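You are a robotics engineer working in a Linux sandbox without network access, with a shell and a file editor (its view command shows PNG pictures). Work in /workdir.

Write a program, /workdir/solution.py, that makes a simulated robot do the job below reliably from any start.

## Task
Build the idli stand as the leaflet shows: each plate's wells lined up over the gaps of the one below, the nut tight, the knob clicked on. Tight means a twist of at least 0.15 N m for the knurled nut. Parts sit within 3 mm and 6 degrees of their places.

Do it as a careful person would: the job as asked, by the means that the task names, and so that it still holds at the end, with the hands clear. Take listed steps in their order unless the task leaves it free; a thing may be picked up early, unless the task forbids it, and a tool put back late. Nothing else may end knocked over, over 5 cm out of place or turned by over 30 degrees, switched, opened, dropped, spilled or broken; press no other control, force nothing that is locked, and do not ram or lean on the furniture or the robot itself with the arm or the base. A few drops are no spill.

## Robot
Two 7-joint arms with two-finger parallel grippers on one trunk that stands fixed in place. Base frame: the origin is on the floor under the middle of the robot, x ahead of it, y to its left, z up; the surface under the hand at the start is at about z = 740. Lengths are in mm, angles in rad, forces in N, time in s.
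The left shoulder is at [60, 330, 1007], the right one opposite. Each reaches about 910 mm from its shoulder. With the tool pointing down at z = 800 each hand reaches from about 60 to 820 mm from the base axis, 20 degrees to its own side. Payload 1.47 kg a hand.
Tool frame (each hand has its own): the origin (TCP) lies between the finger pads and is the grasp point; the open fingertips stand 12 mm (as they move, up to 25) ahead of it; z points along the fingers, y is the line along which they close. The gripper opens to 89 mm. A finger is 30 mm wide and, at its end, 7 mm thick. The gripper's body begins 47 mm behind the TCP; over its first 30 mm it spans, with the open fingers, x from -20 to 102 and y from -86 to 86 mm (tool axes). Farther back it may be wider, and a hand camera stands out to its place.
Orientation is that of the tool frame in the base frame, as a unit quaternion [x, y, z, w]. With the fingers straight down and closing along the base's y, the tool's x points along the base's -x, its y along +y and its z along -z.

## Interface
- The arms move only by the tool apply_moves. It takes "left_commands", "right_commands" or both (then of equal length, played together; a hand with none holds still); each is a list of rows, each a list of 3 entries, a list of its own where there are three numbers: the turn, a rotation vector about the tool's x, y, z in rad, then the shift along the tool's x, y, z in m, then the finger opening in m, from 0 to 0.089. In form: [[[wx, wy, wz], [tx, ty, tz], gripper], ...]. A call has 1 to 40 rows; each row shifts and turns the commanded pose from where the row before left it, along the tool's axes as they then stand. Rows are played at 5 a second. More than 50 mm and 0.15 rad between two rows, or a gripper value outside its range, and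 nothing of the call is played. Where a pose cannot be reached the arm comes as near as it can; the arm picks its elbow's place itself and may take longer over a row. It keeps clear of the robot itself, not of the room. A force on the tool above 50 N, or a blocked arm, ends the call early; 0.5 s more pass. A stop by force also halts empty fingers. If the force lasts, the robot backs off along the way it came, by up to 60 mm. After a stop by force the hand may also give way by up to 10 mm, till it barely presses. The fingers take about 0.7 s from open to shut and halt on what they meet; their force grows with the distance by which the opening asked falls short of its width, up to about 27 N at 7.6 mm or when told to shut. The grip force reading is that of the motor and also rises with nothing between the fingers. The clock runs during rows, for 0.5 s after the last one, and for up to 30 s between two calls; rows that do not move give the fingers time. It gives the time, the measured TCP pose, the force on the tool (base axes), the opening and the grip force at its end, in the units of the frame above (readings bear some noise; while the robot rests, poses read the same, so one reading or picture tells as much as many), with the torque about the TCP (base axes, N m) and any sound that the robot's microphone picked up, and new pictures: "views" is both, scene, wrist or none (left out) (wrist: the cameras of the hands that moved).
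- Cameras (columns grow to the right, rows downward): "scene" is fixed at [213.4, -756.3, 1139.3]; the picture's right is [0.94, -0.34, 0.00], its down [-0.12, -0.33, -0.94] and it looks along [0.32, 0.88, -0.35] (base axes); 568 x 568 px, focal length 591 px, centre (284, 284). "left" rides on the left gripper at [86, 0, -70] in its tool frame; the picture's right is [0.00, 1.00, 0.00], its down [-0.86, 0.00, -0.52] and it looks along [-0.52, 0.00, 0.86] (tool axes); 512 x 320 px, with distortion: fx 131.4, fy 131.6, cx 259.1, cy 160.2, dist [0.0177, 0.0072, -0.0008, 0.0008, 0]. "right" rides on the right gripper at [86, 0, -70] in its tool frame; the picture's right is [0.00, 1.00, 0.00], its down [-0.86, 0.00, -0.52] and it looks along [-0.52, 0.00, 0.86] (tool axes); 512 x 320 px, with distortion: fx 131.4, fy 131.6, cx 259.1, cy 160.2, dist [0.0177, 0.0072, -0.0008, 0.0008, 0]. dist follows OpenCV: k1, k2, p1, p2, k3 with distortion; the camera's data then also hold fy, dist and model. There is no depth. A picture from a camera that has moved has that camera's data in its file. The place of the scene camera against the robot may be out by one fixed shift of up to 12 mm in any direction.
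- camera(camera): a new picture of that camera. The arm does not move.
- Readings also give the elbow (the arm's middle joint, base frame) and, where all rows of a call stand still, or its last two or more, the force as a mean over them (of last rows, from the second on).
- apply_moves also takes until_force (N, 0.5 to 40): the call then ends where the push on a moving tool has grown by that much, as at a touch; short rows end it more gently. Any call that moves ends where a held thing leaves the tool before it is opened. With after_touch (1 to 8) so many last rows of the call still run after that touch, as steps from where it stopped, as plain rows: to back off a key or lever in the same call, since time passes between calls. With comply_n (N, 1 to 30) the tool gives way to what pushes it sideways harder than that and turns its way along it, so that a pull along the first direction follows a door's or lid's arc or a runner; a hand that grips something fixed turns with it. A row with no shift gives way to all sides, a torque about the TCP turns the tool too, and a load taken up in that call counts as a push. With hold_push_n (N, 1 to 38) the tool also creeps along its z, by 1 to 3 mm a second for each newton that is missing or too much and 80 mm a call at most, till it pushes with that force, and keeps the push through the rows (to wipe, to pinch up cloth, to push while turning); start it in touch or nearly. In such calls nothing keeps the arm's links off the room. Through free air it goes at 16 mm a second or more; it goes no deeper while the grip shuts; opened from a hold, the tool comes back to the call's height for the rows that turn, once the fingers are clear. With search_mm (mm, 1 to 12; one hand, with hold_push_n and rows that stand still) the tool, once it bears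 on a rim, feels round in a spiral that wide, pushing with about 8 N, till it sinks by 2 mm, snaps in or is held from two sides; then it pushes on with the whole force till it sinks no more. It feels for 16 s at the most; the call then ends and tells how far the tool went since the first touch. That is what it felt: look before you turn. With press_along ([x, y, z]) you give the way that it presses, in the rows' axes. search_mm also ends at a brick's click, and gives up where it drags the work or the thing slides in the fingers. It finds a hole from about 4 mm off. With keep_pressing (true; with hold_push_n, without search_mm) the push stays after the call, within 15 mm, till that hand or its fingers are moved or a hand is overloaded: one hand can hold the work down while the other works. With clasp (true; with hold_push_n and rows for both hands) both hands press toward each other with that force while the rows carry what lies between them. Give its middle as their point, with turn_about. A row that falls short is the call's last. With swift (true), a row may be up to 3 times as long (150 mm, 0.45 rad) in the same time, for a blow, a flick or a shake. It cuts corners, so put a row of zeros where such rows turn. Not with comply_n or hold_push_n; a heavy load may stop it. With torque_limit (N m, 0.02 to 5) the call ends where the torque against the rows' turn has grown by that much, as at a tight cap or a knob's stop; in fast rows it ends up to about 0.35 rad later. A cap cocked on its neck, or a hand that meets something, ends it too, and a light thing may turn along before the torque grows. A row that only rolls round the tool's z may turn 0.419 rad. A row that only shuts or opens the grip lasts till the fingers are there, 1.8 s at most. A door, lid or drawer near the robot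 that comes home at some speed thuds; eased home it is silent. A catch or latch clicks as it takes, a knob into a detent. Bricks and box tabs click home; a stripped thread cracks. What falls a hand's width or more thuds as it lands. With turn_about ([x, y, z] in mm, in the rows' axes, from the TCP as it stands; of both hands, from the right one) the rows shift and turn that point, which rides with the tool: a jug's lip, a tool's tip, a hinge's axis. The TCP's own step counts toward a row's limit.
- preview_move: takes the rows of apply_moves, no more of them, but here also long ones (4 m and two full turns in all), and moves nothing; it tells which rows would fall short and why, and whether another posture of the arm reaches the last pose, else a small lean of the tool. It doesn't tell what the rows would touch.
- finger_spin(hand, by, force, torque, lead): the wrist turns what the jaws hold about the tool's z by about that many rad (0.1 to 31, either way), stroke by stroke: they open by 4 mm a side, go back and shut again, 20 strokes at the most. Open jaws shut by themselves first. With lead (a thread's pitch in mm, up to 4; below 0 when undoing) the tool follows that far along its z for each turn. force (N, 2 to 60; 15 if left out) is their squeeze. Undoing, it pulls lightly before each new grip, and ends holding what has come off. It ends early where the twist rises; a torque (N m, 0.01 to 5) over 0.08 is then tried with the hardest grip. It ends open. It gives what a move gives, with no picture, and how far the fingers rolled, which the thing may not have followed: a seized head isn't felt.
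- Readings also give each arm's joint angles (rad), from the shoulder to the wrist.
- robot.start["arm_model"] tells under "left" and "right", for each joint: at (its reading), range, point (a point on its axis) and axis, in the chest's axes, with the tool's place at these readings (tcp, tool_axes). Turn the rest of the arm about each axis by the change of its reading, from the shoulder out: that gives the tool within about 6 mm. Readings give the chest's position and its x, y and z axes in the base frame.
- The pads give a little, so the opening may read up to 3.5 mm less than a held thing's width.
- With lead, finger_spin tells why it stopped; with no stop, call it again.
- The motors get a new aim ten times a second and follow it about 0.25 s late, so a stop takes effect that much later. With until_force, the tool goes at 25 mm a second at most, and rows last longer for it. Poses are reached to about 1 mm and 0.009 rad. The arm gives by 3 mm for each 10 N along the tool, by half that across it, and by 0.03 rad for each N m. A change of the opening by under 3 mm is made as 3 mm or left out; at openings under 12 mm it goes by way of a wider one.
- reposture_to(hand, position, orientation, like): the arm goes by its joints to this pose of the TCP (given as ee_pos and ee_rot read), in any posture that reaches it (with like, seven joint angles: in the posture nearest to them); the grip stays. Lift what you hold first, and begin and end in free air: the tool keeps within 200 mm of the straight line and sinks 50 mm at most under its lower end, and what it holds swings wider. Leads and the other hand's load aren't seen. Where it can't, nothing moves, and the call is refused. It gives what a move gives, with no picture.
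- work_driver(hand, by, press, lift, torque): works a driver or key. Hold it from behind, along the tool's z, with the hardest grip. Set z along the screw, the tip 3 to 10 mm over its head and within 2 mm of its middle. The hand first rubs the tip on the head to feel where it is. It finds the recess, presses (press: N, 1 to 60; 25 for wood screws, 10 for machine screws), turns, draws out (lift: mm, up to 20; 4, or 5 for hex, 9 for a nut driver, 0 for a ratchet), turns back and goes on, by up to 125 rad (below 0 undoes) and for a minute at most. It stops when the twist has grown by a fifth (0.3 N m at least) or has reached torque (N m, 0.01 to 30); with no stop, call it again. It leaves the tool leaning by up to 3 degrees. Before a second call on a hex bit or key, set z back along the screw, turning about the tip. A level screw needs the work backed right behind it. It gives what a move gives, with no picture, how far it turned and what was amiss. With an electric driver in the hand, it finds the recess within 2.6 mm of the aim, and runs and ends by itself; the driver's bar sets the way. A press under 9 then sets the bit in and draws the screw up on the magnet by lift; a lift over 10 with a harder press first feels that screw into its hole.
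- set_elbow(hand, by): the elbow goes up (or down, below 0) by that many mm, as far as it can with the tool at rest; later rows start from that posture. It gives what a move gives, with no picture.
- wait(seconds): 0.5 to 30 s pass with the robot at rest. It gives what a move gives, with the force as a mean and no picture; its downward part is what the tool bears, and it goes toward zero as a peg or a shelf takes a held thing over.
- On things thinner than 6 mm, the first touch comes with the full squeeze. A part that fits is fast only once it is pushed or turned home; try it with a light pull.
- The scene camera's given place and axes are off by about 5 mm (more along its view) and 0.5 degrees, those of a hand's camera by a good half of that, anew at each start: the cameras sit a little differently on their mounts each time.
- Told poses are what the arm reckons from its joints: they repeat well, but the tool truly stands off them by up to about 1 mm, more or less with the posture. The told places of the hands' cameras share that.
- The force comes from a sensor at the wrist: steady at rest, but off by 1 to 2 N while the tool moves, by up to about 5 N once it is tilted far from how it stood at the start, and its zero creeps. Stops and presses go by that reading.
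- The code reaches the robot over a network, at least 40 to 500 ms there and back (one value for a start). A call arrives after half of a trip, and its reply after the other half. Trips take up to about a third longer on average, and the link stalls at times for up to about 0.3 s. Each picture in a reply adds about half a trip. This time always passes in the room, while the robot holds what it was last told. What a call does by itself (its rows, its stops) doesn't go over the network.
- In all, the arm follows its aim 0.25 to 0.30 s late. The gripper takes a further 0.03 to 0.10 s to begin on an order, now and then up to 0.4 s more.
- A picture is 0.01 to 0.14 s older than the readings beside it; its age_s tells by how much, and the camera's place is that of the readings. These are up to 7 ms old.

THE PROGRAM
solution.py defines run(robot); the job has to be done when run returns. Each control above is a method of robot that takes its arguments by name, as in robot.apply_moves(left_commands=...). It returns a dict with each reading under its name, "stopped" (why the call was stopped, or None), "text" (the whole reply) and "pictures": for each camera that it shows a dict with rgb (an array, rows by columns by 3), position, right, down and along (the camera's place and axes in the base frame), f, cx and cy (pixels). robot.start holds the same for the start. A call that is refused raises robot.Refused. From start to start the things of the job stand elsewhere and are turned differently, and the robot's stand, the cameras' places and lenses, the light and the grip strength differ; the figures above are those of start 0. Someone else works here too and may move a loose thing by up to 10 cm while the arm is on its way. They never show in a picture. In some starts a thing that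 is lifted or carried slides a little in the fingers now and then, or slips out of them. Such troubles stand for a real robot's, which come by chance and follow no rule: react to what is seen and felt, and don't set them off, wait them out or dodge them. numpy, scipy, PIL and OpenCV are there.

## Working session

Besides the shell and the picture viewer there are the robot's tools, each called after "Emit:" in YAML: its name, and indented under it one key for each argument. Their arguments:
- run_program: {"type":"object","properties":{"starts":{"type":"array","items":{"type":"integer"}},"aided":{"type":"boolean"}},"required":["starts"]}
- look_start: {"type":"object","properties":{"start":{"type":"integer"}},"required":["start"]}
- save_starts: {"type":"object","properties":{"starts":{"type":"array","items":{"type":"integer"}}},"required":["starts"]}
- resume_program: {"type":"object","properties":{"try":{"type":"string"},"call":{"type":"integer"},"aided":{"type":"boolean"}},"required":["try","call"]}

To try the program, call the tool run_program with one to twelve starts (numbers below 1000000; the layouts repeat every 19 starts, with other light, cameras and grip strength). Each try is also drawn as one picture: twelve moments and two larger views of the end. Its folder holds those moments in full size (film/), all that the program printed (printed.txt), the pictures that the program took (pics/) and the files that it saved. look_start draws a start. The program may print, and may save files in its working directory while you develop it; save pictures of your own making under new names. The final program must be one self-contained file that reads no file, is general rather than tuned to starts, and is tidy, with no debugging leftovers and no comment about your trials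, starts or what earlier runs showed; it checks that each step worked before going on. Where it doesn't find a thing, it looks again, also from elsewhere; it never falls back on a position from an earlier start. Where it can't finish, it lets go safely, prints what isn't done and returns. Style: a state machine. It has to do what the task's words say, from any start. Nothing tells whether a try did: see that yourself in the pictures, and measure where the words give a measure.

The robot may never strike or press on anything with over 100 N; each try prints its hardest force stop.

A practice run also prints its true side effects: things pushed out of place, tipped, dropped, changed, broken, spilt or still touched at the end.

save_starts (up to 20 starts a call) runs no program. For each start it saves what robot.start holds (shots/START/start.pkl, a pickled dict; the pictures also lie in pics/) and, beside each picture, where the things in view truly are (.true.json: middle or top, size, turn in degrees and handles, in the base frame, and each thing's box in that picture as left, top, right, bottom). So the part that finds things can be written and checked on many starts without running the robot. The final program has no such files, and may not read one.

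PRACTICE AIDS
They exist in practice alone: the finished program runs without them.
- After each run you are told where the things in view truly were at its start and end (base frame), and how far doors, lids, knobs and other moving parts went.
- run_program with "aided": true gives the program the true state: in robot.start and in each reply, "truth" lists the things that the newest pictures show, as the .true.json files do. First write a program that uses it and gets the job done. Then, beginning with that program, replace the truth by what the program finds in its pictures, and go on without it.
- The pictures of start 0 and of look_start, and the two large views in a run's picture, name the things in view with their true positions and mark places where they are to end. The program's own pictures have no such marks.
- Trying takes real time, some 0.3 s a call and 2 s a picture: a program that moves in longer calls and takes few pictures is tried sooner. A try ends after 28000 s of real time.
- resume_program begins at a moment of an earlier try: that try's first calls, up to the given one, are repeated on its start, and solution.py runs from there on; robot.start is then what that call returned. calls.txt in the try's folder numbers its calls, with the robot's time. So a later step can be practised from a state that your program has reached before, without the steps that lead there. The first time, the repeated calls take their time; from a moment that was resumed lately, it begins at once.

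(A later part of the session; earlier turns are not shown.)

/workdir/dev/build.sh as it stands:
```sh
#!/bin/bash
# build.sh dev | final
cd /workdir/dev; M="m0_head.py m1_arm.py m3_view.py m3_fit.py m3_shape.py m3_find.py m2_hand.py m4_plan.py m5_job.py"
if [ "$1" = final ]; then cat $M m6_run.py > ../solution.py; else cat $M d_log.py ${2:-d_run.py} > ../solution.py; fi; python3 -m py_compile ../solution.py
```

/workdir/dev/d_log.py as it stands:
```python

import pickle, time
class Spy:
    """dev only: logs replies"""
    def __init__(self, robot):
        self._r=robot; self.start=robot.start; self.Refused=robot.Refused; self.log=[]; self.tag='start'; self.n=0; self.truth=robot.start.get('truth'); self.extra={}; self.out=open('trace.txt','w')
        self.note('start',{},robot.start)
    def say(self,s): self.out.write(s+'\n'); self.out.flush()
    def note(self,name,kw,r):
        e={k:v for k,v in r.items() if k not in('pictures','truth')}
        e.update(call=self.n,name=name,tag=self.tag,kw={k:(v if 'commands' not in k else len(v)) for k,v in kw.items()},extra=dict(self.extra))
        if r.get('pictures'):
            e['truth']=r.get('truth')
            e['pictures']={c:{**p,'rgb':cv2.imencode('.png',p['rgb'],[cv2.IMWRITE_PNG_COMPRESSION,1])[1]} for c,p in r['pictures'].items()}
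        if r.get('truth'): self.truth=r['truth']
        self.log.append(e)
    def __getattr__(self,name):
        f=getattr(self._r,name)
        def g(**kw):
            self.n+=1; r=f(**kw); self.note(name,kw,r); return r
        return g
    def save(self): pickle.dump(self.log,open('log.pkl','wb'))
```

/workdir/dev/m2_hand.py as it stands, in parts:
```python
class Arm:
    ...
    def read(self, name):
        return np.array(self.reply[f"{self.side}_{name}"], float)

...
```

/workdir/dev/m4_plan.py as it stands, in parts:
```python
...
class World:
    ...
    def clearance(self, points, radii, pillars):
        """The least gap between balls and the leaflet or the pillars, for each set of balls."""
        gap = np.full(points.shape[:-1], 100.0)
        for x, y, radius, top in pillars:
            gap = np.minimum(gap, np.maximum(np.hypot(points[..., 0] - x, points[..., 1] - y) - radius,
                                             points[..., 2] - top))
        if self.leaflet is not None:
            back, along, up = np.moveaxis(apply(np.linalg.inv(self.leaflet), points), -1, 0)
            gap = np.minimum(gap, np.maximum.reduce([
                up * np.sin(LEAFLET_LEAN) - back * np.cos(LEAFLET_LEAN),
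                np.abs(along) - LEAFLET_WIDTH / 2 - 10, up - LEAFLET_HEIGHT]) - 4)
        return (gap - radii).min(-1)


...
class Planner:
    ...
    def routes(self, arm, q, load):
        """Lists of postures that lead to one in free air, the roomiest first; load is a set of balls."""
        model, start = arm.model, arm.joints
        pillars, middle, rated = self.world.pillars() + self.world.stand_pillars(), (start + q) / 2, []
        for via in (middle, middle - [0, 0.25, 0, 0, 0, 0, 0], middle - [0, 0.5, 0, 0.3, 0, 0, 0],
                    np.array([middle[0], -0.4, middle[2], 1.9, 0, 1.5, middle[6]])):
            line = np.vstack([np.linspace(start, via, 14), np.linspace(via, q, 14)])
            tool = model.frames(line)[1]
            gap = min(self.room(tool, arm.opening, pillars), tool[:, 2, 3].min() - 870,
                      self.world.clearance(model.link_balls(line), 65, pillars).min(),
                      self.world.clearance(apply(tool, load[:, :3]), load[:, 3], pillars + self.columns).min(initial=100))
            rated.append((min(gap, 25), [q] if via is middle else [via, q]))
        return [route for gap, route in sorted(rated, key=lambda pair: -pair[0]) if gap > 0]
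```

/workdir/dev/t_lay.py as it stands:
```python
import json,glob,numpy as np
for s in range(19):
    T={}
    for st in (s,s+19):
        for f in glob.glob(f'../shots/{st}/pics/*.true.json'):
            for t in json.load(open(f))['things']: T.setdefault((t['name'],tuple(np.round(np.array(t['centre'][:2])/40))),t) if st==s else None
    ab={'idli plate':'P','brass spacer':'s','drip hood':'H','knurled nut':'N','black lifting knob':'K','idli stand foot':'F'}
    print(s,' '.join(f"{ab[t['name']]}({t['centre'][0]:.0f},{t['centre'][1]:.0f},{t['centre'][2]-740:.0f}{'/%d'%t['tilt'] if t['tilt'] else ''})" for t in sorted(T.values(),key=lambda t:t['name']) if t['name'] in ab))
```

```bash
cd /workdir/dev; python3 - <<'E'
s=open('m4_plan.py').read()
s=s.replace("return (gap - radii).min(-1)","return (gap - radii).min(-1, initial=100)").replace("pillars + self.columns).min(initial=100))","pillars + self.columns).min())")
open('m4_plan.py','w').write(s)
E
./build.sh dev; python3 t_lay.py
```

```text
0 K(645,-280,24) s(636,512,15) s(585,250,19) s(645,250,19) s(585,-30,19) s(565,-286,15) H(597,-155,19) P(443,461,19) P(443,289,19) P(597,375,19) P(443,-69,19) P(443,-241,19) F(568,110,92) N(645,-30,15)
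1 K(579,-333,24) s(500,459,15) s(535,200,19) s(595,200,19) s(517,-84,19) s(519,-334,19) H(530,-209,19) P(393,411,19) P(393,239,19) P(547,325,19) P(376,-124,19) P(377,-296,19) F(482,54,92) N(577,-83,15)
2 K(718,-178,24) s(714,605,15) s(658,346,15) s(695,350,19) s(635,70,19) s(660,-163,15) H(647,-55,19) P(493,561,19) P(493,389,19) P(647,475,19) P(493,31,19) P(493,-141,19) F(589,219,92) N(695,70,15)
3 K(745,-335,24) s(714,465,15) s(690,184,17/15) s(745,200,19) s(881,-223,6) s(683,-317,15) H(697,-210,19) P(543,411,19) P(543,239,19) P(697,325,19) P(542,-124,19) P(543,-296,19) F(633,64,92) N(744,-85,15)
4 K(675,-267,24) s(672,535,15) s(635,250,19) s(695,250,19) s(628,-34,19) s(748,-197,6) H(638,-160,19) P(493,461,19) P(493,289,19) P(647,375,19) P(486,-71,19) P(482,-243,19) F(571,112,92) N(805,-170,6)
5 K(545,-280,24) s(501,537,15) s(492,334,15) s(477,237,18/16) s(485,-30,19) s(596,-218,6) H(497,-155,19) P(355,547,16/7) P(343,289,19) P(604,441,16/7) P(343,-69,19) P(343,-241,19) F(433,101,92) N(560,-27,15)
6 K(685,-236,15) s(573,585,15) s(608,293,15) s(645,300,19) s(638,32,15) s(575,-230,19) H(589,-106,19) P(404,566,18/3) P(443,339,19) P(597,425,19) P(437,-17,19) P(434,-189,19) F(542,146,92) N(705,-140,6)
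7 K(692,-218,15) s(633,577,15) s(585,300,19) s(645,300,19) s(585,20,19) s(585,-230,19) H(597,-105,19) P(443,511,19) P(443,339,19) P(597,425,19) P(443,-19,19) P(443,-191,19) F(524,162,92) N(645,20,15)
8 K(803,-283,15) s(667,537,15) s(635,250,19) s(695,250,19) s(635,-30,19) s(651,-278,18/15) H(647,-155,19) P(446,481,19) P(493,289,19) P(647,375,19) P(493,-69,19) P(493,-241,19) F(599,114,92) N(691,-18,15)
9 K(600,-335,24) s(620,496,11/43) s(548,192,18/16) s(595,200,19) s(534,-80,19) s(526,-330,19) H(542,-205,19) P(393,411,19) P(393,239,19) P(547,325,19) P(391,-114,19) P(386,-286,19) F(440,66,92) N(743,-261,6)
10 K(737,-373,24) s(627,408,15) s(685,150,19) s(761,146,17/15) s(685,-130,19) s(685,-380,19) H(697,-255,19) P(500,374,19) P(543,189,19) P(697,275,19) P(543,-169,19) P(543,-341,19) F(661,5,92) N(849,-344,6)
11 K(728,-293,24) s(730,509,15) s(685,250,19) s(745,250,19) s(882,-191,6) s(795,-275,6) H(687,-165,19) P(543,461,19) P(543,289,19) P(697,375,19) P(537,-71,19) P(528,-243,19) F(615,106,92) N(741,-43,15)
12 K(595,-280,24) s(577,520,15) s(553,233,15) s(595,250,19) s(535,-30,19) s(535,-280,19) H(547,-155,19) P(393,461,19) P(346,203,16/7) P(547,375,19) P(393,-69,19) P(393,-241,19) F(515,114,92) N(595,-30,15)
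13 K(789,-165,15) s(668,634,15) s(688,332,15) s(744,335,18/17) s(668,69,19) s(652,-184,15) H(681,-56,19) P(543,561,19) P(478,227,10) P(697,475,19) P(527,29,19) P(528,-143,19) F(661,201,92) N(728,70,15)
14 K(798,-215,15) s(633,583,15) s(687,282,15) s(745,300,19) s(670,20,19) s(672,-230,19) H(683,-105,19) P(490,574,19/3) P(543,339,19) P(697,425,19) P(528,-20,19) P(530,-192,19) F(643,165,92) N(730,21,15)
15 K(541,-191,24) s(558,608,15) s(464,333,15) s(545,350,19) s(670,-56,6) s(481,-189,19) H(496,-65,19) P(343,561,19) P(277,218,10) P(497,475,19) P(344,25,19) P(340,-147,19) F(460,210,92) N(547,59,15)
16 K(595,-280,24) s(591,552,9/90) s(562,318,15) s(517,295,15) s(535,-30,19) s(535,-280,19) H(547,-155,19) P(385,427,19) P(347,209,15/9) P(637,424,17/8) P(393,-69,19) P(380,-253,19) F(523,111,92) N(702,-222,6)
17 K(545,-280,24) s(548,556,9/90) s(485,250,19) s(545,250,19) s(485,-30,19) s(484,-263,17/14) H(497,-155,19) P(343,461,19) P(313,289,19) P(517,421,19) P(343,-69,19) P(343,-241,19) F(433,112,92) N(717,-166,6)
18 K(595,-380,24) s(574,407,15) s(535,150,19) s(577,148,15) s(535,-130,19) s(549,-369,15) H(547,-255,19) P(341,424,17/5) P(393,189,19) P(547,275,19) P(393,-169,19) P(393,-341,19) F(489,4,92) N(595,-130,15)
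```

Emit:
run_program:
  starts: [57,73]
  aided: true

```text
start 57: the program ran to its end; ended at 1649 s after 657 calls; force stops 0; side effects: none; picture: runs/017_start57/film.png
truly, at the start (base frame, mm): idli stand foot middle [568.0, 110.0, 832.0], turned -73.0 degrees; idli plate middle [443.0, 461.0, 759.0], turned 100.0 degrees; brass spacer middle [636.0, 512.0, 755.0], turned 145.0 degrees; idli plate middle [443.0, 289.0, 759.0], turned 165.0 degrees; brass spacer middle [585.0, 250.0, 759.0], turned 90.0 degrees; idli plate middle [597.0, 375.0, 759.0], turned 130.0 degrees; brass spacer middle [645.0, 250.0, 759.0], turned 90.0 degrees; idli plate middle [443.0, -69.0, 759.0], turned -170.0 degrees; brass spacer middle [585.0, -30.0, 759.0], turned 90.0 degrees; idli plate middle [443.0, -241.0, 759.0], turned 115.0 degrees; brass spacer middle [565.0, -286.0, 755.0], turned -50.0 degrees; drip hood middle [597.0, -155.0, 759.0], turned 90.0 degrees; knurled nut middle [645.0, -30.0, 755.0], turned 90.0 degrees; black lifting knob middle [645.0, -280.0, 764.0], turned 90.0 degrees; hood board middle [520.0, -155.0, 749.0], turned -90.0 degrees; plate board middle [520.0, 375.0, 749.0], turned -90.0 degrees
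truly, at the end (base frame, mm): idli stand foot middle [572.0, 105.0, 832.0], turned -83.0 degrees; idli plate middle [571.0, 104.0, 839.0], turned 35.0 degrees; idli plate middle [572.0, 104.0, 815.0], turned 95.0 degrees; idli plate middle [572.0, 105.0, 863.0], turned 94.0 degrees; idli plate middle [572.0, 104.0, 791.0], turned 155.0 degrees; idli plate middle [572.0, 105.0, 767.0], turned 96.0 degrees; drip hood middle [571.0, 105.0, 887.0], turned 117.0 degrees; knurled nut middle [572.0, 105.0, 903.0], turned 62.0 degrees; black lifting knob middle [442.0, -68.0, 764.0], turned 135.0 degrees; plate board middle [520.0, 375.0, 749.0], turned -90.0 degrees; folded orange t-shirt middle [535.0, -694.0, 771.0], turned -89.0 degrees; folded white t-shirt middle [545.0, -690.0, 750.0], turned -91.0 degrees
grasp: something is in the way of the spacer @ 1
click: the knob does not click on @ 12
survey: the stand or the leaflet is not to be seen @ 12
survey: the stand or the leaflet is not to be seen @ 12
survey: the stand or the leaflet is not to be seen @ 12
survey: the stand or the leaflet is not to be seen @ 12
survey: the stand or the leaflet is not to be seen @ 12
survey: the stand or the leaflet is not to be seen @ 12
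survey: the stand or the leaflet is not to be seen @ 12
Not done: knob (step 13) @ 12

start 73: the program ran to its end; ended at 1388 s after 696 calls; force stops 0; side effects: none; picture: runs/017_start73/film.png
truly, at the start (base frame, mm): idli stand foot middle [523.0, 111.0, 832.0], turned -174.0 degrees; idli plate middle [385.0, 427.0, 759.0], turned -25.0 degrees; brass spacer middle [591.0, 552.0, 749.0], turned 21.0 degrees; idli plate middle [347.0, 209.0, 755.0], turned -1.0 degrees; brass spacer middle [562.0, 318.0, 755.0], turned 10.0 degrees; idli plate middle [637.0, 424.0, 757.0], turned 4.0 degrees; brass spacer middle [517.0, 295.0, 755.0], turned -122.0 degrees; idli plate middle [393.0, -69.0, 759.0], turned -170.0 degrees; brass spacer middle [535.0, -30.0, 759.0], turned 90.0 degrees; idli plate middle [380.0, -253.0, 759.0], turned 94.0 degrees; brass spacer middle [535.0, -280.0, 759.0], turned 90.0 degrees; drip hood middle [547.0, -155.0, 759.0], turned 90.0 degrees; knurled nut middle [702.0, -222.0, 746.0], turned -59.0 degrees; black lifting knob middle [595.0, -280.0, 764.0], turned 90.0 degrees; hood board middle [470.0, -155.0, 749.0], turned -90.0 degrees; plate board middle [470.0, 375.0, 749.0], turned -90.0 degrees
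truly, at the end (base frame, mm): idli stand foot middle [543.0, 101.0, 832.0], turned -174.0 degrees; idli plate middle [385.0, 427.0, 759.0], turned -25.0 degrees; brass spacer middle [591.0, 552.0, 749.0], turned 21.0 degrees; idli plate middle [347.0, 209.0, 755.0], turned -1.0 degrees; brass spacer middle [562.0, 318.0, 755.0], turned 10.0 degrees; idli plate middle [637.0, 424.0, 757.0], turned 4.0 degrees; brass spacer middle [517.0, 295.0, 755.0], turned -122.0 degrees; idli plate middle [544.0, 101.0, 785.0], turned -118.0 degrees; brass spacer middle [571.0, 112.0, 778.0], turned 105.0 degrees; idli plate middle [543.0, 101.0, 767.0], turned -178.0 degrees; brass spacer middle [510.0, -289.0, 758.0], turned 121.0 degrees; drip hood middle [547.0, -155.0, 759.0], turned 90.0 degrees; knurled nut middle [702.0, -222.0, 746.0], turned -59.0 degrees; black lifting knob middle [595.0, -280.0, 764.0], turned 90.0 degrees; plate board middle [470.0, 375.0, 749.0], turned -90.0 degrees; folded orange t-shirt middle [485.0, -694.0, 771.0], turned -89.0 degrees
grasp: the right arm was stopped: stopped in row 5 (right hand): the held thing left the t @ 1
grasp: the right arm was stopped: stopped in row 5 (right hand): the held thing left the t @ 1
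seat: the plate does not go down to its seat @ 2
carry: the right arm was stopped: stopped in row 10 (right hand): the held thing left the  @ 2
seat: the plate does not go down to its seat @ 2
seat: the plate does not go down to its seat @ 2
seat: the plate does not go down to its seat @ 2
seat: the plate does not go down to its seat @ 2
seat: the plate does not go down to its seat @ 2
seat: the plate does not go down to its seat @ 2
Not done: plate (step 3), spacer (step 4), plate (step 5), spacer (step 6), plate (step 7) @ 2
```

```bash
cd /workdir/runs; cut -c1-170 017_start57/trace.txt | head -230
```

```text
     stand [567.6 109.7] yaw 0.0 73
[0 t30 c15 cpu3] survey [567.6 109.7] h(596,-156) p(596,374) p(442,460) p(443,-69) p(442,288) p(443,-242) s(585,-30) s(585,250) s(645,250) s(565,-285) s(635,510) n(645,-3
[0 t30 c15 cpu0] choose plate right [ 442.8 -242.   760.7] cost 0.06 
     part [ 442.2 -239.4  757.1] tilt 0 [73. 67.]
     part [ 442.2 -239.4  757.3] tilt 0 [72. 68. 65.]
[0 t50 c22 cpu1] approach 
     held [ 0.  -0.  -0.2] 5.8 deg [58.]
[0 t60 c27 cpu0] grasp open 19.6
     held [ 0.  0. -0.] 0.1 deg [58.]
     stand [567.8 111.5] yaw 0.0 60
[0 t69 c31 cpu1] carry 
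     feel False [567.9 112.  917. ] dF [-0.2  0.   0. ]
[0 t82 c36 cpu0] thread [567.9 112.  917. ] 
     feel False [567.9 112.3 887.4] dF [-0.1 -0.2  0. ]
     feel False [568.  112.8 770.9] dF [0.2 0.  0.1]
     feel True [568.3 112.3 765. ] dF [0.2 0.4 0.9]
     held [-0.  0.  0.] 0.1 deg [57.]
[0 t98 c40 cpu0] seat [568.3 112.3 765. ] 
     stand [567.7 111.1] yaw 75.7 64
[1 t103 c42 cpu0] release 
[1 t103 c42 cpu0] choose spacer right [ 564.9 -284.9  755.5] cost 0.05 
     part [ 565.8 -287.8  747.7] tilt 0 [79. 81.]
     part [ 565.8 -287.8  747.9] tilt 0 [79. 81. 80.]
[1 t126 c51 cpu1] approach 
     feel True [ 563.  -282.9  784.3] dF [0.1 0.4 0. ]
!! grasp: something is in the way of the spacer
[1 t130 c53 cpu0] recover 
     stand [568.  109.8] yaw 75.5 71
     stand [596.3 374.1] yaw 100.0 67
     stand [442.8 -69.8] yaw 40.1 71
     stand [440.6 288. ] yaw 15.3 53
     stand [ 594.1 -159.7] yaw 90.2 30
     stand [442.3 459.9] yaw 70.1 61
[1 t179 c78 cpu5] survey [568.  109.8] h(596,-156) p(443,-70) p(596,374) p(442,288) p(442,460) s(645,250) s(585,-30) s(635,510) s(585,250) s(562,-287) n(645,-30) k(646,-2
[1 t179 c78 cpu0] choose spacer right [ 562.4 -287.4  755.5] cost 0.05 
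     part [ 565.6 -283.8  747.7] tilt 0 [80. 79.]
     part [ 565.7 -284.   748.2] tilt 0 [79. 77. 81.]
[1 t203 c86 cpu1] approach 
     held [ 0.  -0.   0.2] 0.0 deg [77.]
[1 t212 c91 cpu0] grasp open 18.8
     held [ 0.   0.  -0.3] 0.0 deg [69.]
     stand [567.8 111.8] yaw 75.5 65
[1 t223 c95 cpu1] carry 
     feel False [567.4 112.7 917.2] dF [0.1 0.  0. ]
[1 t235 c100 cpu0] thread [567.4 112.7 917.2] 
     feel True [568.  112.5 892. ] dF [-0.2 -0.1 -0.1]
     held [0.  0.  0.2] 0.0 deg [64.]
     feel True [568.  112.2 892.3] dF [-0.3  0.  -0.1]
     held [-0.   0.  -0.1] 0.0 deg [66.]
     feel False [568.  112.  888.2] dF [ 0.1  0.1 -0.2]
     feel False [567.7 112.3 783.8] dF [ 0.1 -0.4  0.2]
     feel True [567.5 112.  776.1] dF [-0.1  0.3  0.5]
     held [ 0.3 -0.1 -2.6] 10.5 deg [84.]
     feel True [567.8 112.9 776. ] dF [ 0.  -0.9  1.9]
     held [-0.  -0.   0.2] 0.0 deg [71.]
[1 t267 c113 cpu0] seat [567.8 112.9 776.2] 
     stand [567.4 110.9] yaw 75.7 62
[2 t271 c115 cpu0] release 
[2 t271 c115 cpu0] choose plate right [442.7 -69.9 760.5] cost 0.05 
     part [442.2 -67.6 757. ] tilt 0 [68. 64.]
     part [442.1 -67.7 757.2] tilt 0 [68. 64. 66.]
[2 t286 c121 cpu1] approach 
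     held [-0.  -0.   0.1] 0.4 deg [65.]
[2 t296 c126 cpu0] grasp open 20.9
     held [ 0. -0. -0.] 0.0 deg [63.]
     stand [567.9 111. ] yaw 75.2 69
[2 t305 c130 cpu1] carry 
     feel True [567.9 111.3 922.1] dF [ 0.1 -0.3 -0.1]
     feel False [567.3 109.9 916.5] dF [-0.2  0.1  0. ]
[2 t327 c140 cpu0] thread [567.3 109.9 916.5] 
     feel False [567.6 109.4 887.6] dF [0.6 0.4 0.1]
     feel False [567.7 109.9 796.8] dF [-0.4 -0.4  0.1]
     feel True [567.7 109.6 789. ] dF [-0.1  0.2  1.5]
     held [-0. -0.  0.] 0.0 deg [62.]
[2 t343 c144 cpu0] seat [567.7 109.6 789. ] 
     stand [567.7 109.6] yaw 15.3 62
[3 t347 c146 cpu0] release 
[3 t347 c146 cpu0] choose spacer right [584.9 -30.  755.5] cost 0.03 
     part [585.  -28.4 752. ] tilt 0 [76. 79.]
     part [585.  -28.2 751.9] tilt 0 [75. 80. 81.]
[3 t362 c152 cpu1] approach 
     held [-0.   0.   0.6] 0.0 deg [69.]
[3 t372 c157 cpu0] grasp open 18.3
     held [ 0.  -0.   0.1] 0.0 deg [65.]
     stand [567.7 109.9] yaw 15.4 63
[3 t380 c161 cpu1] carry 
     feel False [568.5 109.8 916.8] dF [0.4 0.  0.1]
[3 t392 c166 cpu0] thread [568.5 109.8 916.8] 
     feel False [568.3 110.1 887.1] dF [-0.4 -0.1 -0.2]
     feel False [568.4 109.9 807.9] dF [ 0.3 -0.1  0. ]
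     feel True [568.1 109.7 800.5] dF [0.1 0.5 0.6]
     held [ 2.  -0.1 -3.2] 10.4 deg [82.]
     feel True [568.5 111.5 799.8] dF [ 0.1 -1.2  2. ]
     held [ 0.  -0.   0.6] 0.0 deg [75.]
[3 t413 c173 cpu0] seat [568.5 111.6 800.3] 
     stand [567.1 106.9] yaw 14.4 63
[4 t417 c175 cpu0] release 
[4 t417 c175 cpu0] choose plate right [442.1 288.2 761.8] cost 0.11 
     part [443.5 289.5 757.2] tilt 0 [70. 70.]
     part [443.4 289.5 757.3] tilt 0 [69. 70. 68.]
[4 t440 c185 cpu1] approach 
     held [ 0.   0.  -0.4] 6.0 deg [64.]
[4 t450 c190 cpu0] grasp open 19.6
     held [ 0.  -0.  -0.1] 0.0 deg [68.]
     stand [569.4 105.5] yaw 14.8 72
[4 t461 c194 cpu1] carry 
     feel False [568.7 105.1 916.2] dF [0.1 0.4 0. ]
[4 t474 c199 cpu0] thread [568.7 105.1 916.2] 
     feel False [568.4 105.4 888.8] dF [-0.3  0.3  0.1]
     feel False [568.7 105.5 820.6] dF [-0.2 -0.1 -0.1]
     feel True [568.6 105.6 813.2] dF [ 0.7 -0.5  1.3]
     held [0.  0.  0.1] 0.5 deg [68.]
[4 t488 c203 cpu0] seat [568.5 105.6 813.3] 
     stand [568.2 105.8] yaw -44.5 70
[5 t493 c205 cpu0] release 
[5 t493 c205 cpu1] choose spacer left [584.9 250.  755.5] cost 0.02 
     part [585.5 248.2 751.8] tilt 0 [82. 80.]
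     part [585.6 248.2 751.9] tilt 0 [82. 80. 81.]
[5 t521 c217 cpu1] approach 
     held [-0.   0.  -0.1] 0.0 deg [69.]
[5 t531 c222 cpu0] grasp open 18.3
     held [-0.  -0.   0.4] 0.0 deg [71.]
     stand [567.8 104.9] yaw -45.1 78
[5 t541 c226 cpu1] carry 
     feel False [567.2 104.1 917.3] dF [0.5 0.1 0. ]
[5 t553 c231 cpu0] thread [567.2 104.1 917.3] 
     feel False [567.9 103.5 887.1] dF [-0.6 -0.1  0.2]
     feel False [567.5 103.6 831.4] dF [ 0.   0.2 -0.3]
     feel True [568.  103.7 824.1] dF [ 0.  -0.2  0.6]
     held [-0.1 -0.1 -1.7] 10.3 deg [73.]
[5 t566 c235 cpu0] seat [567.9 103.8 822.5] 
     stand [567.8 104.7] yaw -45.0 69
[6 t571 c237 cpu0] release 
[6 t571 c237 cpu0] choose plate left [442.  459.9 760.1] cost 0.04 
     part [442.7 461.7 756.8] tilt 0 [68. 68.]
     part [442.7 461.7 757. ] tilt 0 [68. 68. 59.]
[6 t589 c245 cpu1] approach 
     held [ 0.   0.  -0.3] 6.9 deg [60.]
[6 t598 c250 cpu0] grasp open 19.2
     held [ 0.  -0.  -0.1] 0.1 deg [60.]
     stand [567.7 106.7] yaw -45.2 63
[6 t607 c254 cpu1] carry 
     feel False [567.3 106.6 916.6] dF [ 0.4  0.1 -0.2]
[6 t620 c259 cpu0] thread [567.3 106.6 916.6] 
     feel True [567.7 106.1 892.2] dF [0.2 2.8 2. ]
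     held [-0.  0. -0.] 0.1 deg [56.]
     feel True [567.5 106.4 892.3] dF [-0.8  0.2  2.1]
     held [-0. -0. -0.] 0.0 deg [54.]
     feel True [567.  106.9 892. ] dF [-2.2 -0.6  2. ]
     held [0.  0.  0.1] 0.0 deg [56.]
     feel True [566.4 106.8 892. ] dF [0.7 0.6 2. ]
     held [-0.  0.  0.] 0.1 deg [55.]
     feel False [565.8 107.1 888.3] dF [-0.4 -0.2 -0.2]
     feel False [565.5 107.1 844.9] dF [ 0.4  0.  -0.1]
     feel True [565.7 106.5 836.6] dF [0.2 0.7 1.7]
     held [0.  0.  0.1] 0.1 deg [58.]
[6 t655 c275 cpu2] seat [565.7 106.5 836.7] 
     stand [565.4 105.9] yaw 14.8 62
[7 t660 c277 cpu0] release 
[7 t660 c277 cpu0] choose spacer left [644.8 250.  755.5] cost 0.02 
     part [644.6 248.3 751.8] tilt 0 [74. 79.]
     part [644.7 248.1 751.7] tilt 0 [74. 78. 79.]
[7 t679 c286 cpu1] approach 
     held [-0.   0.   0.2] 0.0 deg [63.]
[7 t689 c291 cpu0] grasp open 20.0
     held [ 0.  -0.  -0.2] 0.0 deg [71.]
     stand [565.2 104.7] yaw 15.0 80
[7 t698 c295 cpu1] carry 
     feel False [565.6 105.1 915.9] dF [-0.2 -0.2  0. ]
[7 t710 c300 cpu0] thread [565.6 105.1 915.9] 
     feel False [565.2 104.9 887.2] dF [-0.3  0.1 -0.2]
     feel False [565.6 104.6 854.9] dF [0.1 0.1 0.2]
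     feel True [565.8 104.6 847.9] dF [-0.2  0.2  1. ]
     held [-0.9  0.  -1. ] 9.8 deg [73.]
[7 t722 c304 cpu0] seat [566.  105.4 846.9] 
     stand [565.3 105.3] yaw 15.0 75
[8 t726 c306 cpu0] release 
[8 t726 c306 cpu0] choose plate left [596.2 374.1 761.5] cost 0.04 
     part [597.4 373.8 756.8] tilt 0 [79. 71.]
     part [597.3 373.8 756.9] tilt 0 [78. 72. 67.]
[8 t740 c312 cpu1] approach 
     held [-0. -0. -0.] 0.4 deg [59.]
[8 t750 c317 cpu1] grasp open 20.9
     held [ 0.  -0.   0.1] 0.6 deg [65.]
     stand [565.8 104.3] yaw 14.9 73
[8 t760 c321 cpu1] carry 
     feel False [565.3 105.  916. ] dF [ 0.  -0.1 -0.1]
[8 t774 c326 cpu0] thread [565.3 105.  916. ] 
     feel False [565.6 104.5 887.6] dF [0.2 0.1 0.2]
     feel False [565.8 105.  867.7] dF [-0.1  0.2 -0.1]
     feel True [565.7 105.2 861. ] dF [-0.1 -0.2  1.6]
     held [ 0. -0. -0.] 0.1 deg [61.]
[8 t785 c330 cpu0] seat [565.8 105.1 861. ] 
     stand [565.8 105.1] yaw 74.7 69
[9 t790 c332 cpu0] release 
[9 t790 c332 cpu1] choose spacer left [634.9 509.9 755.5] cost 0.03 
     part [636.4 512.8 747.1] tilt 0 [75. 73.]
     part [636.4 512.8 747.6] tilt 0 [76. 72. 67.]
[9 t811 c341 cpu1] approach 
     held [ 0.  -0.   0.5] 0.0 deg [65.]
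[9 t821 c346 cpu0] grasp open 20.0
     held [ 0.  -0.   0.2] 0.0 deg [67.]
     stand [566.7 106. ] yaw 74.8 67
[9 t831 c350 cpu1] carry 
     feel False [566.5 106.4 917. ] dF [ 0.  -0.3 -0.2]
[9 t843 c355 cpu0] thread [566.5 106.4 917. ] 
     feel False [567.  105.9 886.4] dF [0.3 0.  0.2]
     feel False [567.2 105.7 879.6] dF [-0.3  0.   0.1]
     feel True [566.8 105.8 872.3] dF [0.2 0.2 0.6]
     held [ 0.  -0.   0.1] 0.0 deg [63.]
[9 t854 c359 cpu0] seat [566.8 105.8 872.3] 
     stand [567.  106.2] yaw 74.8 69
[10 t858 c361 cpu0] release 
[10 t858 c361 cpu0] choose hood left [ 596.2 -155.9  762.5] cost 0.02 
     part [ 597.4 -155.2  757.2] tilt 0 [78. 77.]
     part [ 597.5 -155.1  757.2] tilt 0 [78. 76. 74.]
[10 t872 c367 cpu0] approach 
     held [-0.  -0.  -1.1] 0.0 deg [58.]
[10 t882 c372 cpu0] grasp open 19.2
     held [0.  0.  0.2] 0.0 deg [54.]
     stand [566.4 106.4] yaw 74.8 67
[10 t892 c376 cpu1] carry 
     feel True [566.6 106.4 921.6] dF [ 0.6 -0.3  1.9]
     feel False [567.8 105.7 916. ] dF [ 0.3 -0.1  0.2]
[10 t915 c386 cpu0] thread [567.8 105.7 916. ] 
     feel False [566.9 105.8 892.2] dF [1.5 0.1 0.7]
     feel False [566.9 105.9 892.2] dF [0.4 0.1 0.8]
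     feel True [567.2 105.7 884.9] dF [-1.7  0.9 -0.2]
     held [ 0.  -0.  -0.2] 0.0 deg [52.]
[10 t925 c390 cpu0] seat [567.4 105.7 884.8] 
```

View /workdir/runs/017_start57/film.png

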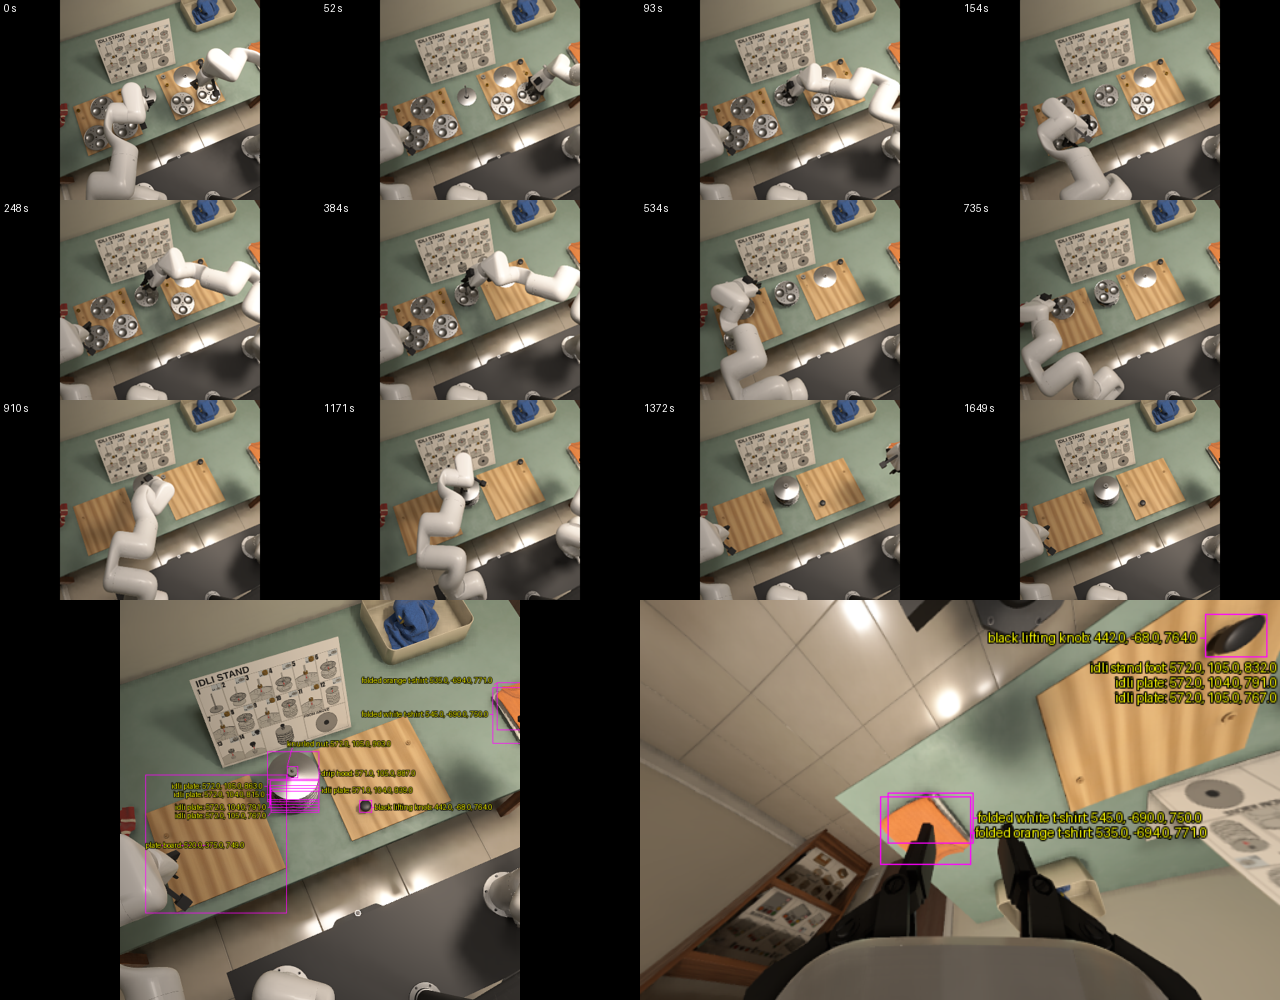

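```bash
cd /workdir/runs; cut -c1-150 017_start57/trace.txt | sed -n '231,290p'; echo ------; cut -c1-150 017_start73/trace.txt | head -120
```

```text
     stand [566.2 105.7] yaw 74.8 76
[11 t929 c392 cpu0] release 
[11 t929 c392 cpu1] choose nut right [645.1 -30.  755. ] cost 0.03 
     part [644.9 -27.9 747.8] tilt 0 [74. 80.]
     part [645.1 -28.4 748.3] tilt 0 [72. 80. 75.]
[11 t954 c402 cpu1] approach 
     held [-0.   0.  -0.5] 0.0 deg [64.]
[11 t963 c407 cpu0] grasp open 25.6
     held [0.  0.  0.1] 0.0 deg [72.]
     stand [565.4 106.7] yaw 74.8 69
[11 t972 c411 cpu0] carry 
     feel True [565.9 106.5 922.5] dF [0.4 0.4 1.3]
     feel True [565.5 104.7 922.8] dF [ 0.1 -0.1  1.3]
     feel True [566.2 107.3 921.7] dF [0.2 0.4 1. ]
     feel True [566.3 107.1 921.6] dF [-0.7  0.7  1. ]
     feel False [565.4 108.3 917. ] dF [ 0.2 -0.2 -0.1]
[11 t1023 c436 cpu0] thread [565.4 108.3 917. ] 
     feel False [565.6 108.3 910.4] dF [-0.2  0.1  0.1]
     feel False [565.7 108.3 910.7] dF [-0.1  0.1 -0.1]
     feel True [566.1 108.2 903.1] dF [ 0.5 -0.1 -0.3]
     held [ 0.   0.  -0.1] 0.0 deg [67.]
[11 t1030 c440 cpu0] seat [566.1 108.2 903. ] 
     stand [565.3 106.6] yaw 74.8 79
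[12 t1035 c442 cpu0] release 
[12 t1035 c442 cpu0] choose 
     stand [565.5 105.1] yaw 74.8 64
[12 t1208 c458 cpu0] screw [566.4 105.8 927.7] the twist at the wrist rose to the torque asked for
[12 t1268 c476 cpu0] tighten [572.7 102.5 913.1] None
[12 t1268 c476 cpu1] choose knob right [ 645.6 -280.5  764.5] cost 0.03 
     part [ 645.4 -278.   747.8] tilt 0 [82. 83.]
     part [ 645.5 -278.1  748. ] tilt 0 [82. 82. 85.]
[12 t1293 c487 cpu2] approach 
     held [-0.7 -0.1  1.3] 4.1 deg [84.]
[12 t1302 c492 cpu0] grasp open 33.6
     held [-0.   0.  -0.1] 0.0 deg [76.]
     stand [570.9 105.4] yaw 74.8 67
[12 t1311 c496 cpu0] carry 
     feel False [571.2 105.3 916.9] dF [ 0.  -0.4 -0.2]
[12 t1323 c501 cpu0] thread [571.2 105.3 916.9] 
     feel True [571.1 105.1 914.1] dF [0.3 0.3 0.9]
     held [0.  0.  0.1] 0.0 deg [74.]
[12 t1327 c503 cpu0] seat [571.2 105.1 914.2] 
     feel False [571.8 105.2 913.4] dF [-2.1 -2.5  8.6]
     feel False [571.5 105.1 913.8] dF [ 2.3  1.9 -5.3]
     feel True [571.3 105.  914.3] dF [-0.1  0.4 -2.8]
     feel False [571.7 105.1 912.9] dF [-1.6 -1.3 11.7]
     feel False [571.4 104.8 913.9] dF [ 1.6  0.  -5.6]
     feel True [571.1 104.4 914. ] dF [-0.4  1.  -5.3]
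!! click: the knob does not click on
[12 t1348 c510 cpu0] recover 
     feel True [441.8 -68.1 749.4] dF [ 0.1 -0.1  0.4]
[12 t1360 c515 cpu0] set_down 
!! survey: the stand or the leaflet is not to be seen
[12 t1414 c541 cpu0] recover 
!! survey: the stand or the leaflet is not to be seen
[12 t1446 c557 cpu0] recover 
!! survey: the stand or the leaflet is not to be seen
[12 t1488 c578 cpu0] recover 
!! survey: the stand or the leaflet is not to be seen
[12 t1534 c599 cpu0] recover 
------
     stand [522.1 108.4] yaw 0.0 65
[0 t23 c16 cpu3] survey [522.1 108.4] p(384,425) h(545,-156) p(634,421) p(392,-69) p(346,207) p(379,-254) s(535,-30) s(535,-282) s(560,317) s(515,293)
[0 t23 c16 cpu0] choose plate right [ 378.7 -253.7  761.7] cost 0.07 
     part [ 379.9 -253.7  757.4] tilt 1 [79. 73.]
     part [ 379.9 -253.6  757.2] tilt 0 [77. 72. 59.]
[0 t37 c21 cpu1] approach 
     held [-0.   0.  -0.2] 5.2 deg [54.]
[0 t45 c26 cpu0] grasp open 19.6
     held [-0.  -0.   0.1] 0.3 deg [63.]
     stand [524.3 110.1] yaw 0.0 58
[0 t55 c30 cpu1] carry 
     feel False [523.8 110.8 916.2] dF [0.2 0.1 0.1]
[0 t66 c35 cpu0] thread [523.8 110.8 916.2] 
     feel False [524.  110.6 887.4] dF [-0.1  0.1  0. ]
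     feel False [524.3 110.7 771.3] dF [ 0.1 -0.2 -0.1]
     feel True [524.4 111.  765. ] dF [0.3 0.2 1.2]
     held [0.  0.  0.1] 0.4 deg [59.]
[0 t81 c39 cpu0] seat [524.4 111.  765.1] 
     stand [523.7 110.3] yaw 149.9 62
[1 t85 c41 cpu0] release 
[1 t85 c41 cpu0] choose spacer right [ 534.9 -282.4  755.5] cost 0.04 
     part [ 535.7 -281.8  751.4] tilt 0 [76. 74.]
     part [ 536.  -281.9  751.5] tilt 0 [74. 73. 74.]
[1 t98 c47 cpu1] approach 
!! grasp: the right arm was stopped: stopped in row 5 (right hand): the held thing left the tool; the commanded pose is now the measured one
[1 t107 c53 cpu0] recover 
     stand [625.3 425. ] yaw 98.1 33
     stand [521.3 110.5] yaw 30.6 65
     stand [391.9 -70. ] yaw 39.8 56
     stand [383.8 425.5] yaw 65.3 53
     stand [345.4 207.2] yaw 88.3 49
     stand [ 542.7 -159.7] yaw 111.1 22
[1 t147 c77 cpu5] survey [521.3 110.5] p(635,421) p(392,-70) h(545,-156) p(383,425) p(346,207) s(535,-30) s(515,292) s(560,315) s(589,548) s(507,-290)
[1 t147 c77 cpu0] choose spacer right [ 507.5 -289.9  755.5] cost 0.05 
     part [ 504.9 -294.7  756.8] tilt 88 [69. 79.]
[1 t160 c81 cpu1] approach 
[1 t160 c81 cpu1] choose spacer right [534.9 -30.  755.5] cost 0.03 
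     part [536.3 -30.7 751.9] tilt 0 [76. 73.]
     part [536.3 -30.7 752.2] tilt 0 [74. 73. 72.]
[1 t174 c87 cpu1] approach 
!! grasp: the right arm was stopped: stopped in row 5 (right hand): the held thing left the tool; the commanded pose is now the measured one
[1 t182 c92 cpu0] recover 
     stand [521.9 109.4] yaw 30.5 62
     stand [384.1 425.8] yaw 65.3 61
     stand [624.1 424.8] yaw 95.7 30
     stand [392.6 -69.6] yaw 39.8 60
     stand [ 547.4 -156.7] yaw 4.1 24
     stand [345.4 206.4] yaw 87.1 44
[1 t220 c115 cpu6] survey [521.9 109.4] p(636,421) h(546,-156) p(392,-69) p(384,426) p(346,206) s(535,-33) s(560,318) s(589,550) s(510,-290) s(515,293
[1 t220 c115 cpu1] choose spacer right [ 510.  -289.9  755.5] cost 0.05 
     part [ 516.1 -288.2  757.2] tilt 91 [67. 74.]
[1 t236 c119 cpu1] approach 
[1 t236 c119 cpu1] choose spacer right [534.9 -32.6 755.5] cost 0.03 
     part [537.6 -31.5 751.7] tilt 0 [76. 77.]
     part [537.6 -31.4 752. ] tilt 0 [74. 77. 71.]
[1 t250 c125 cpu1] approach 
     held [-11.9   0.    3.4] 10.5 deg [87.]
[1 t259 c130 cpu0] grasp open 18.4
     held [ 0.   0.  -0.1] 0.0 deg [83.]
     stand [524.3 110.9] yaw 30.6 59
[1 t266 c134 cpu1] carry 
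     feel True [524.3 110.6 926.3] dF [ 0.1 -0.4  0.6]
     feel True [523.2 110.2 926. ] dF [0.2 0.3 0.9]
     feel True [526.3 111.3 922.4] dF [ 0.7  0.2 -0.1]
     feel False [527.6 111.7 917.3] dF [0.1 0.1 0. ]
[1 t300 c154 cpu0] thread [527.6 111.7 917.3] 
     feel False [528.2 111.9 888.2] dF [0.  0.2 0. ]
     feel False [527.  111.5 782.7] dF [-0.2 -0.3  0.1]
     feel True [526.7 111.5 779.1] dF [1.  0.5 1.1]
     held [-0.  -0.   0.3] 0.0 deg [46.]
[1 t314 c158 cpu0] seat [527.1 110.9 779.3] 
     stand [523.4 110.7] yaw 29.8 58
[2 t317 c160 cpu0] release 
[2 t317 c160 cpu0] choose plate right [392.1 -69.2 759.8] cost 0.06 
     part [393.4 -70.  757. ] tilt 1 [75. 68.]
     part [393.4 -69.9 757. ] tilt 0 [75. 68. 64.]
[2 t331 c167 cpu1] approach 
     held [-0. -0.  0.] 8.3 deg [55.]
[2 t340 c172 cpu0] grasp open 19.2
     held [ 0.   0.  -0.1] 0.9 deg [61.]
     stand [522.9 110.3] yaw 30.3 62
[2 t347 c176 cpu1] carry 
     feel True [523.7 110.8 922.1] dF [-0.5 -0.3  0.6]
     feel False [523.5 110.8 917.3] dF [-0.3  0.   0. ]
[2 t367 c186 cpu0] thread [523.5 110.8 917.3] 
     feel True [523.4 110.3 891.7] dF [ 0.  -0.1 -0.2]
     held [ 0.  0. -0.] 0.1 deg [57.]
     feel False [522.7 110.6 887.8] dF [-0.2  0.2  0.1]
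     feel False [523.1 110.5 795.5] dF [ 0.1  0.1 -0.1]
     feel False [523.4 110.3 786.1] dF [-0.5 -0.6  0.5]
     held [0.  0.  0.1] 0.2 deg [54.]
     feel False [523.4 110.5 785.7] dF [ 0.3 -0.6  1.8]
     held [0. 0. 0.] 0.1 deg [54.]
     feel False [523.2 110.7 785.3] dF [ 0.  -0.1  0.8]
     held [-0.  0. -0.] 0.0 deg [54.]
     feel False [523.3 110.8 785.3] dF [-0.2 -0.2  0.8]
     held [-0.  0.  0.] 0.1 deg [53.]
     feel False [523.7 111.2 785.7] dF [1.1 1.1 1.7]
     held [-0.   0.  -0.1] 0.0 deg [54.]
     feel False [524.5 111.9 785.6] dF [1.2 1.4 0.9]
     held [ 0. -0.  0.] 0.0 deg [53.]
     feel False [524.7 112.5 786.4] dF [1.3 1.2 1. ]
     held [-0. -0. -0.] 0.1 deg [54.]
!! seat: the plate does not go down to its seat
[2 t427 c214 cpu0] recover 
     feel True [394.5 -69.7 756.9] dF [-0.1  0.2  1.3]
[2 t438 c219 cpu0] set_down 
     stand [384.1 425.6] yaw 65.2 51
     stand [392.7 -69.2] yaw 60.0 58
     stand [ 546.1 -157. ] yaw 20.6 22
     stand [624.5 420.2] yaw 12.6 34
     stand [522.8 111.7] yaw 32.0 61
     stand [350.3 216.5] yaw 5.0 35
[2 t468 c237 cpu6] survey [522.8 111.7] h(545,-156) p(384,425) p(634,421) p(392,-69) p(346,207) s(560,318) s(515,293) s(590,549) s(507,-290) k(593,-28
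[2 t468 c237 cpu0] choose plate right [392.4 -69.3 760.8] cost 0.05 
     part [394.  -69.8 756.8] tilt 1 [74. 69.]
     part [394.1 -69.7 756.9] tilt 0 [74. 68. 63.]
[2 t484 c242 cpu1] approach 
     held [ 0.  -0.  -0.1] 5.4 deg [55.]
[2 t492 c247 cpu0] grasp open 19.6
```

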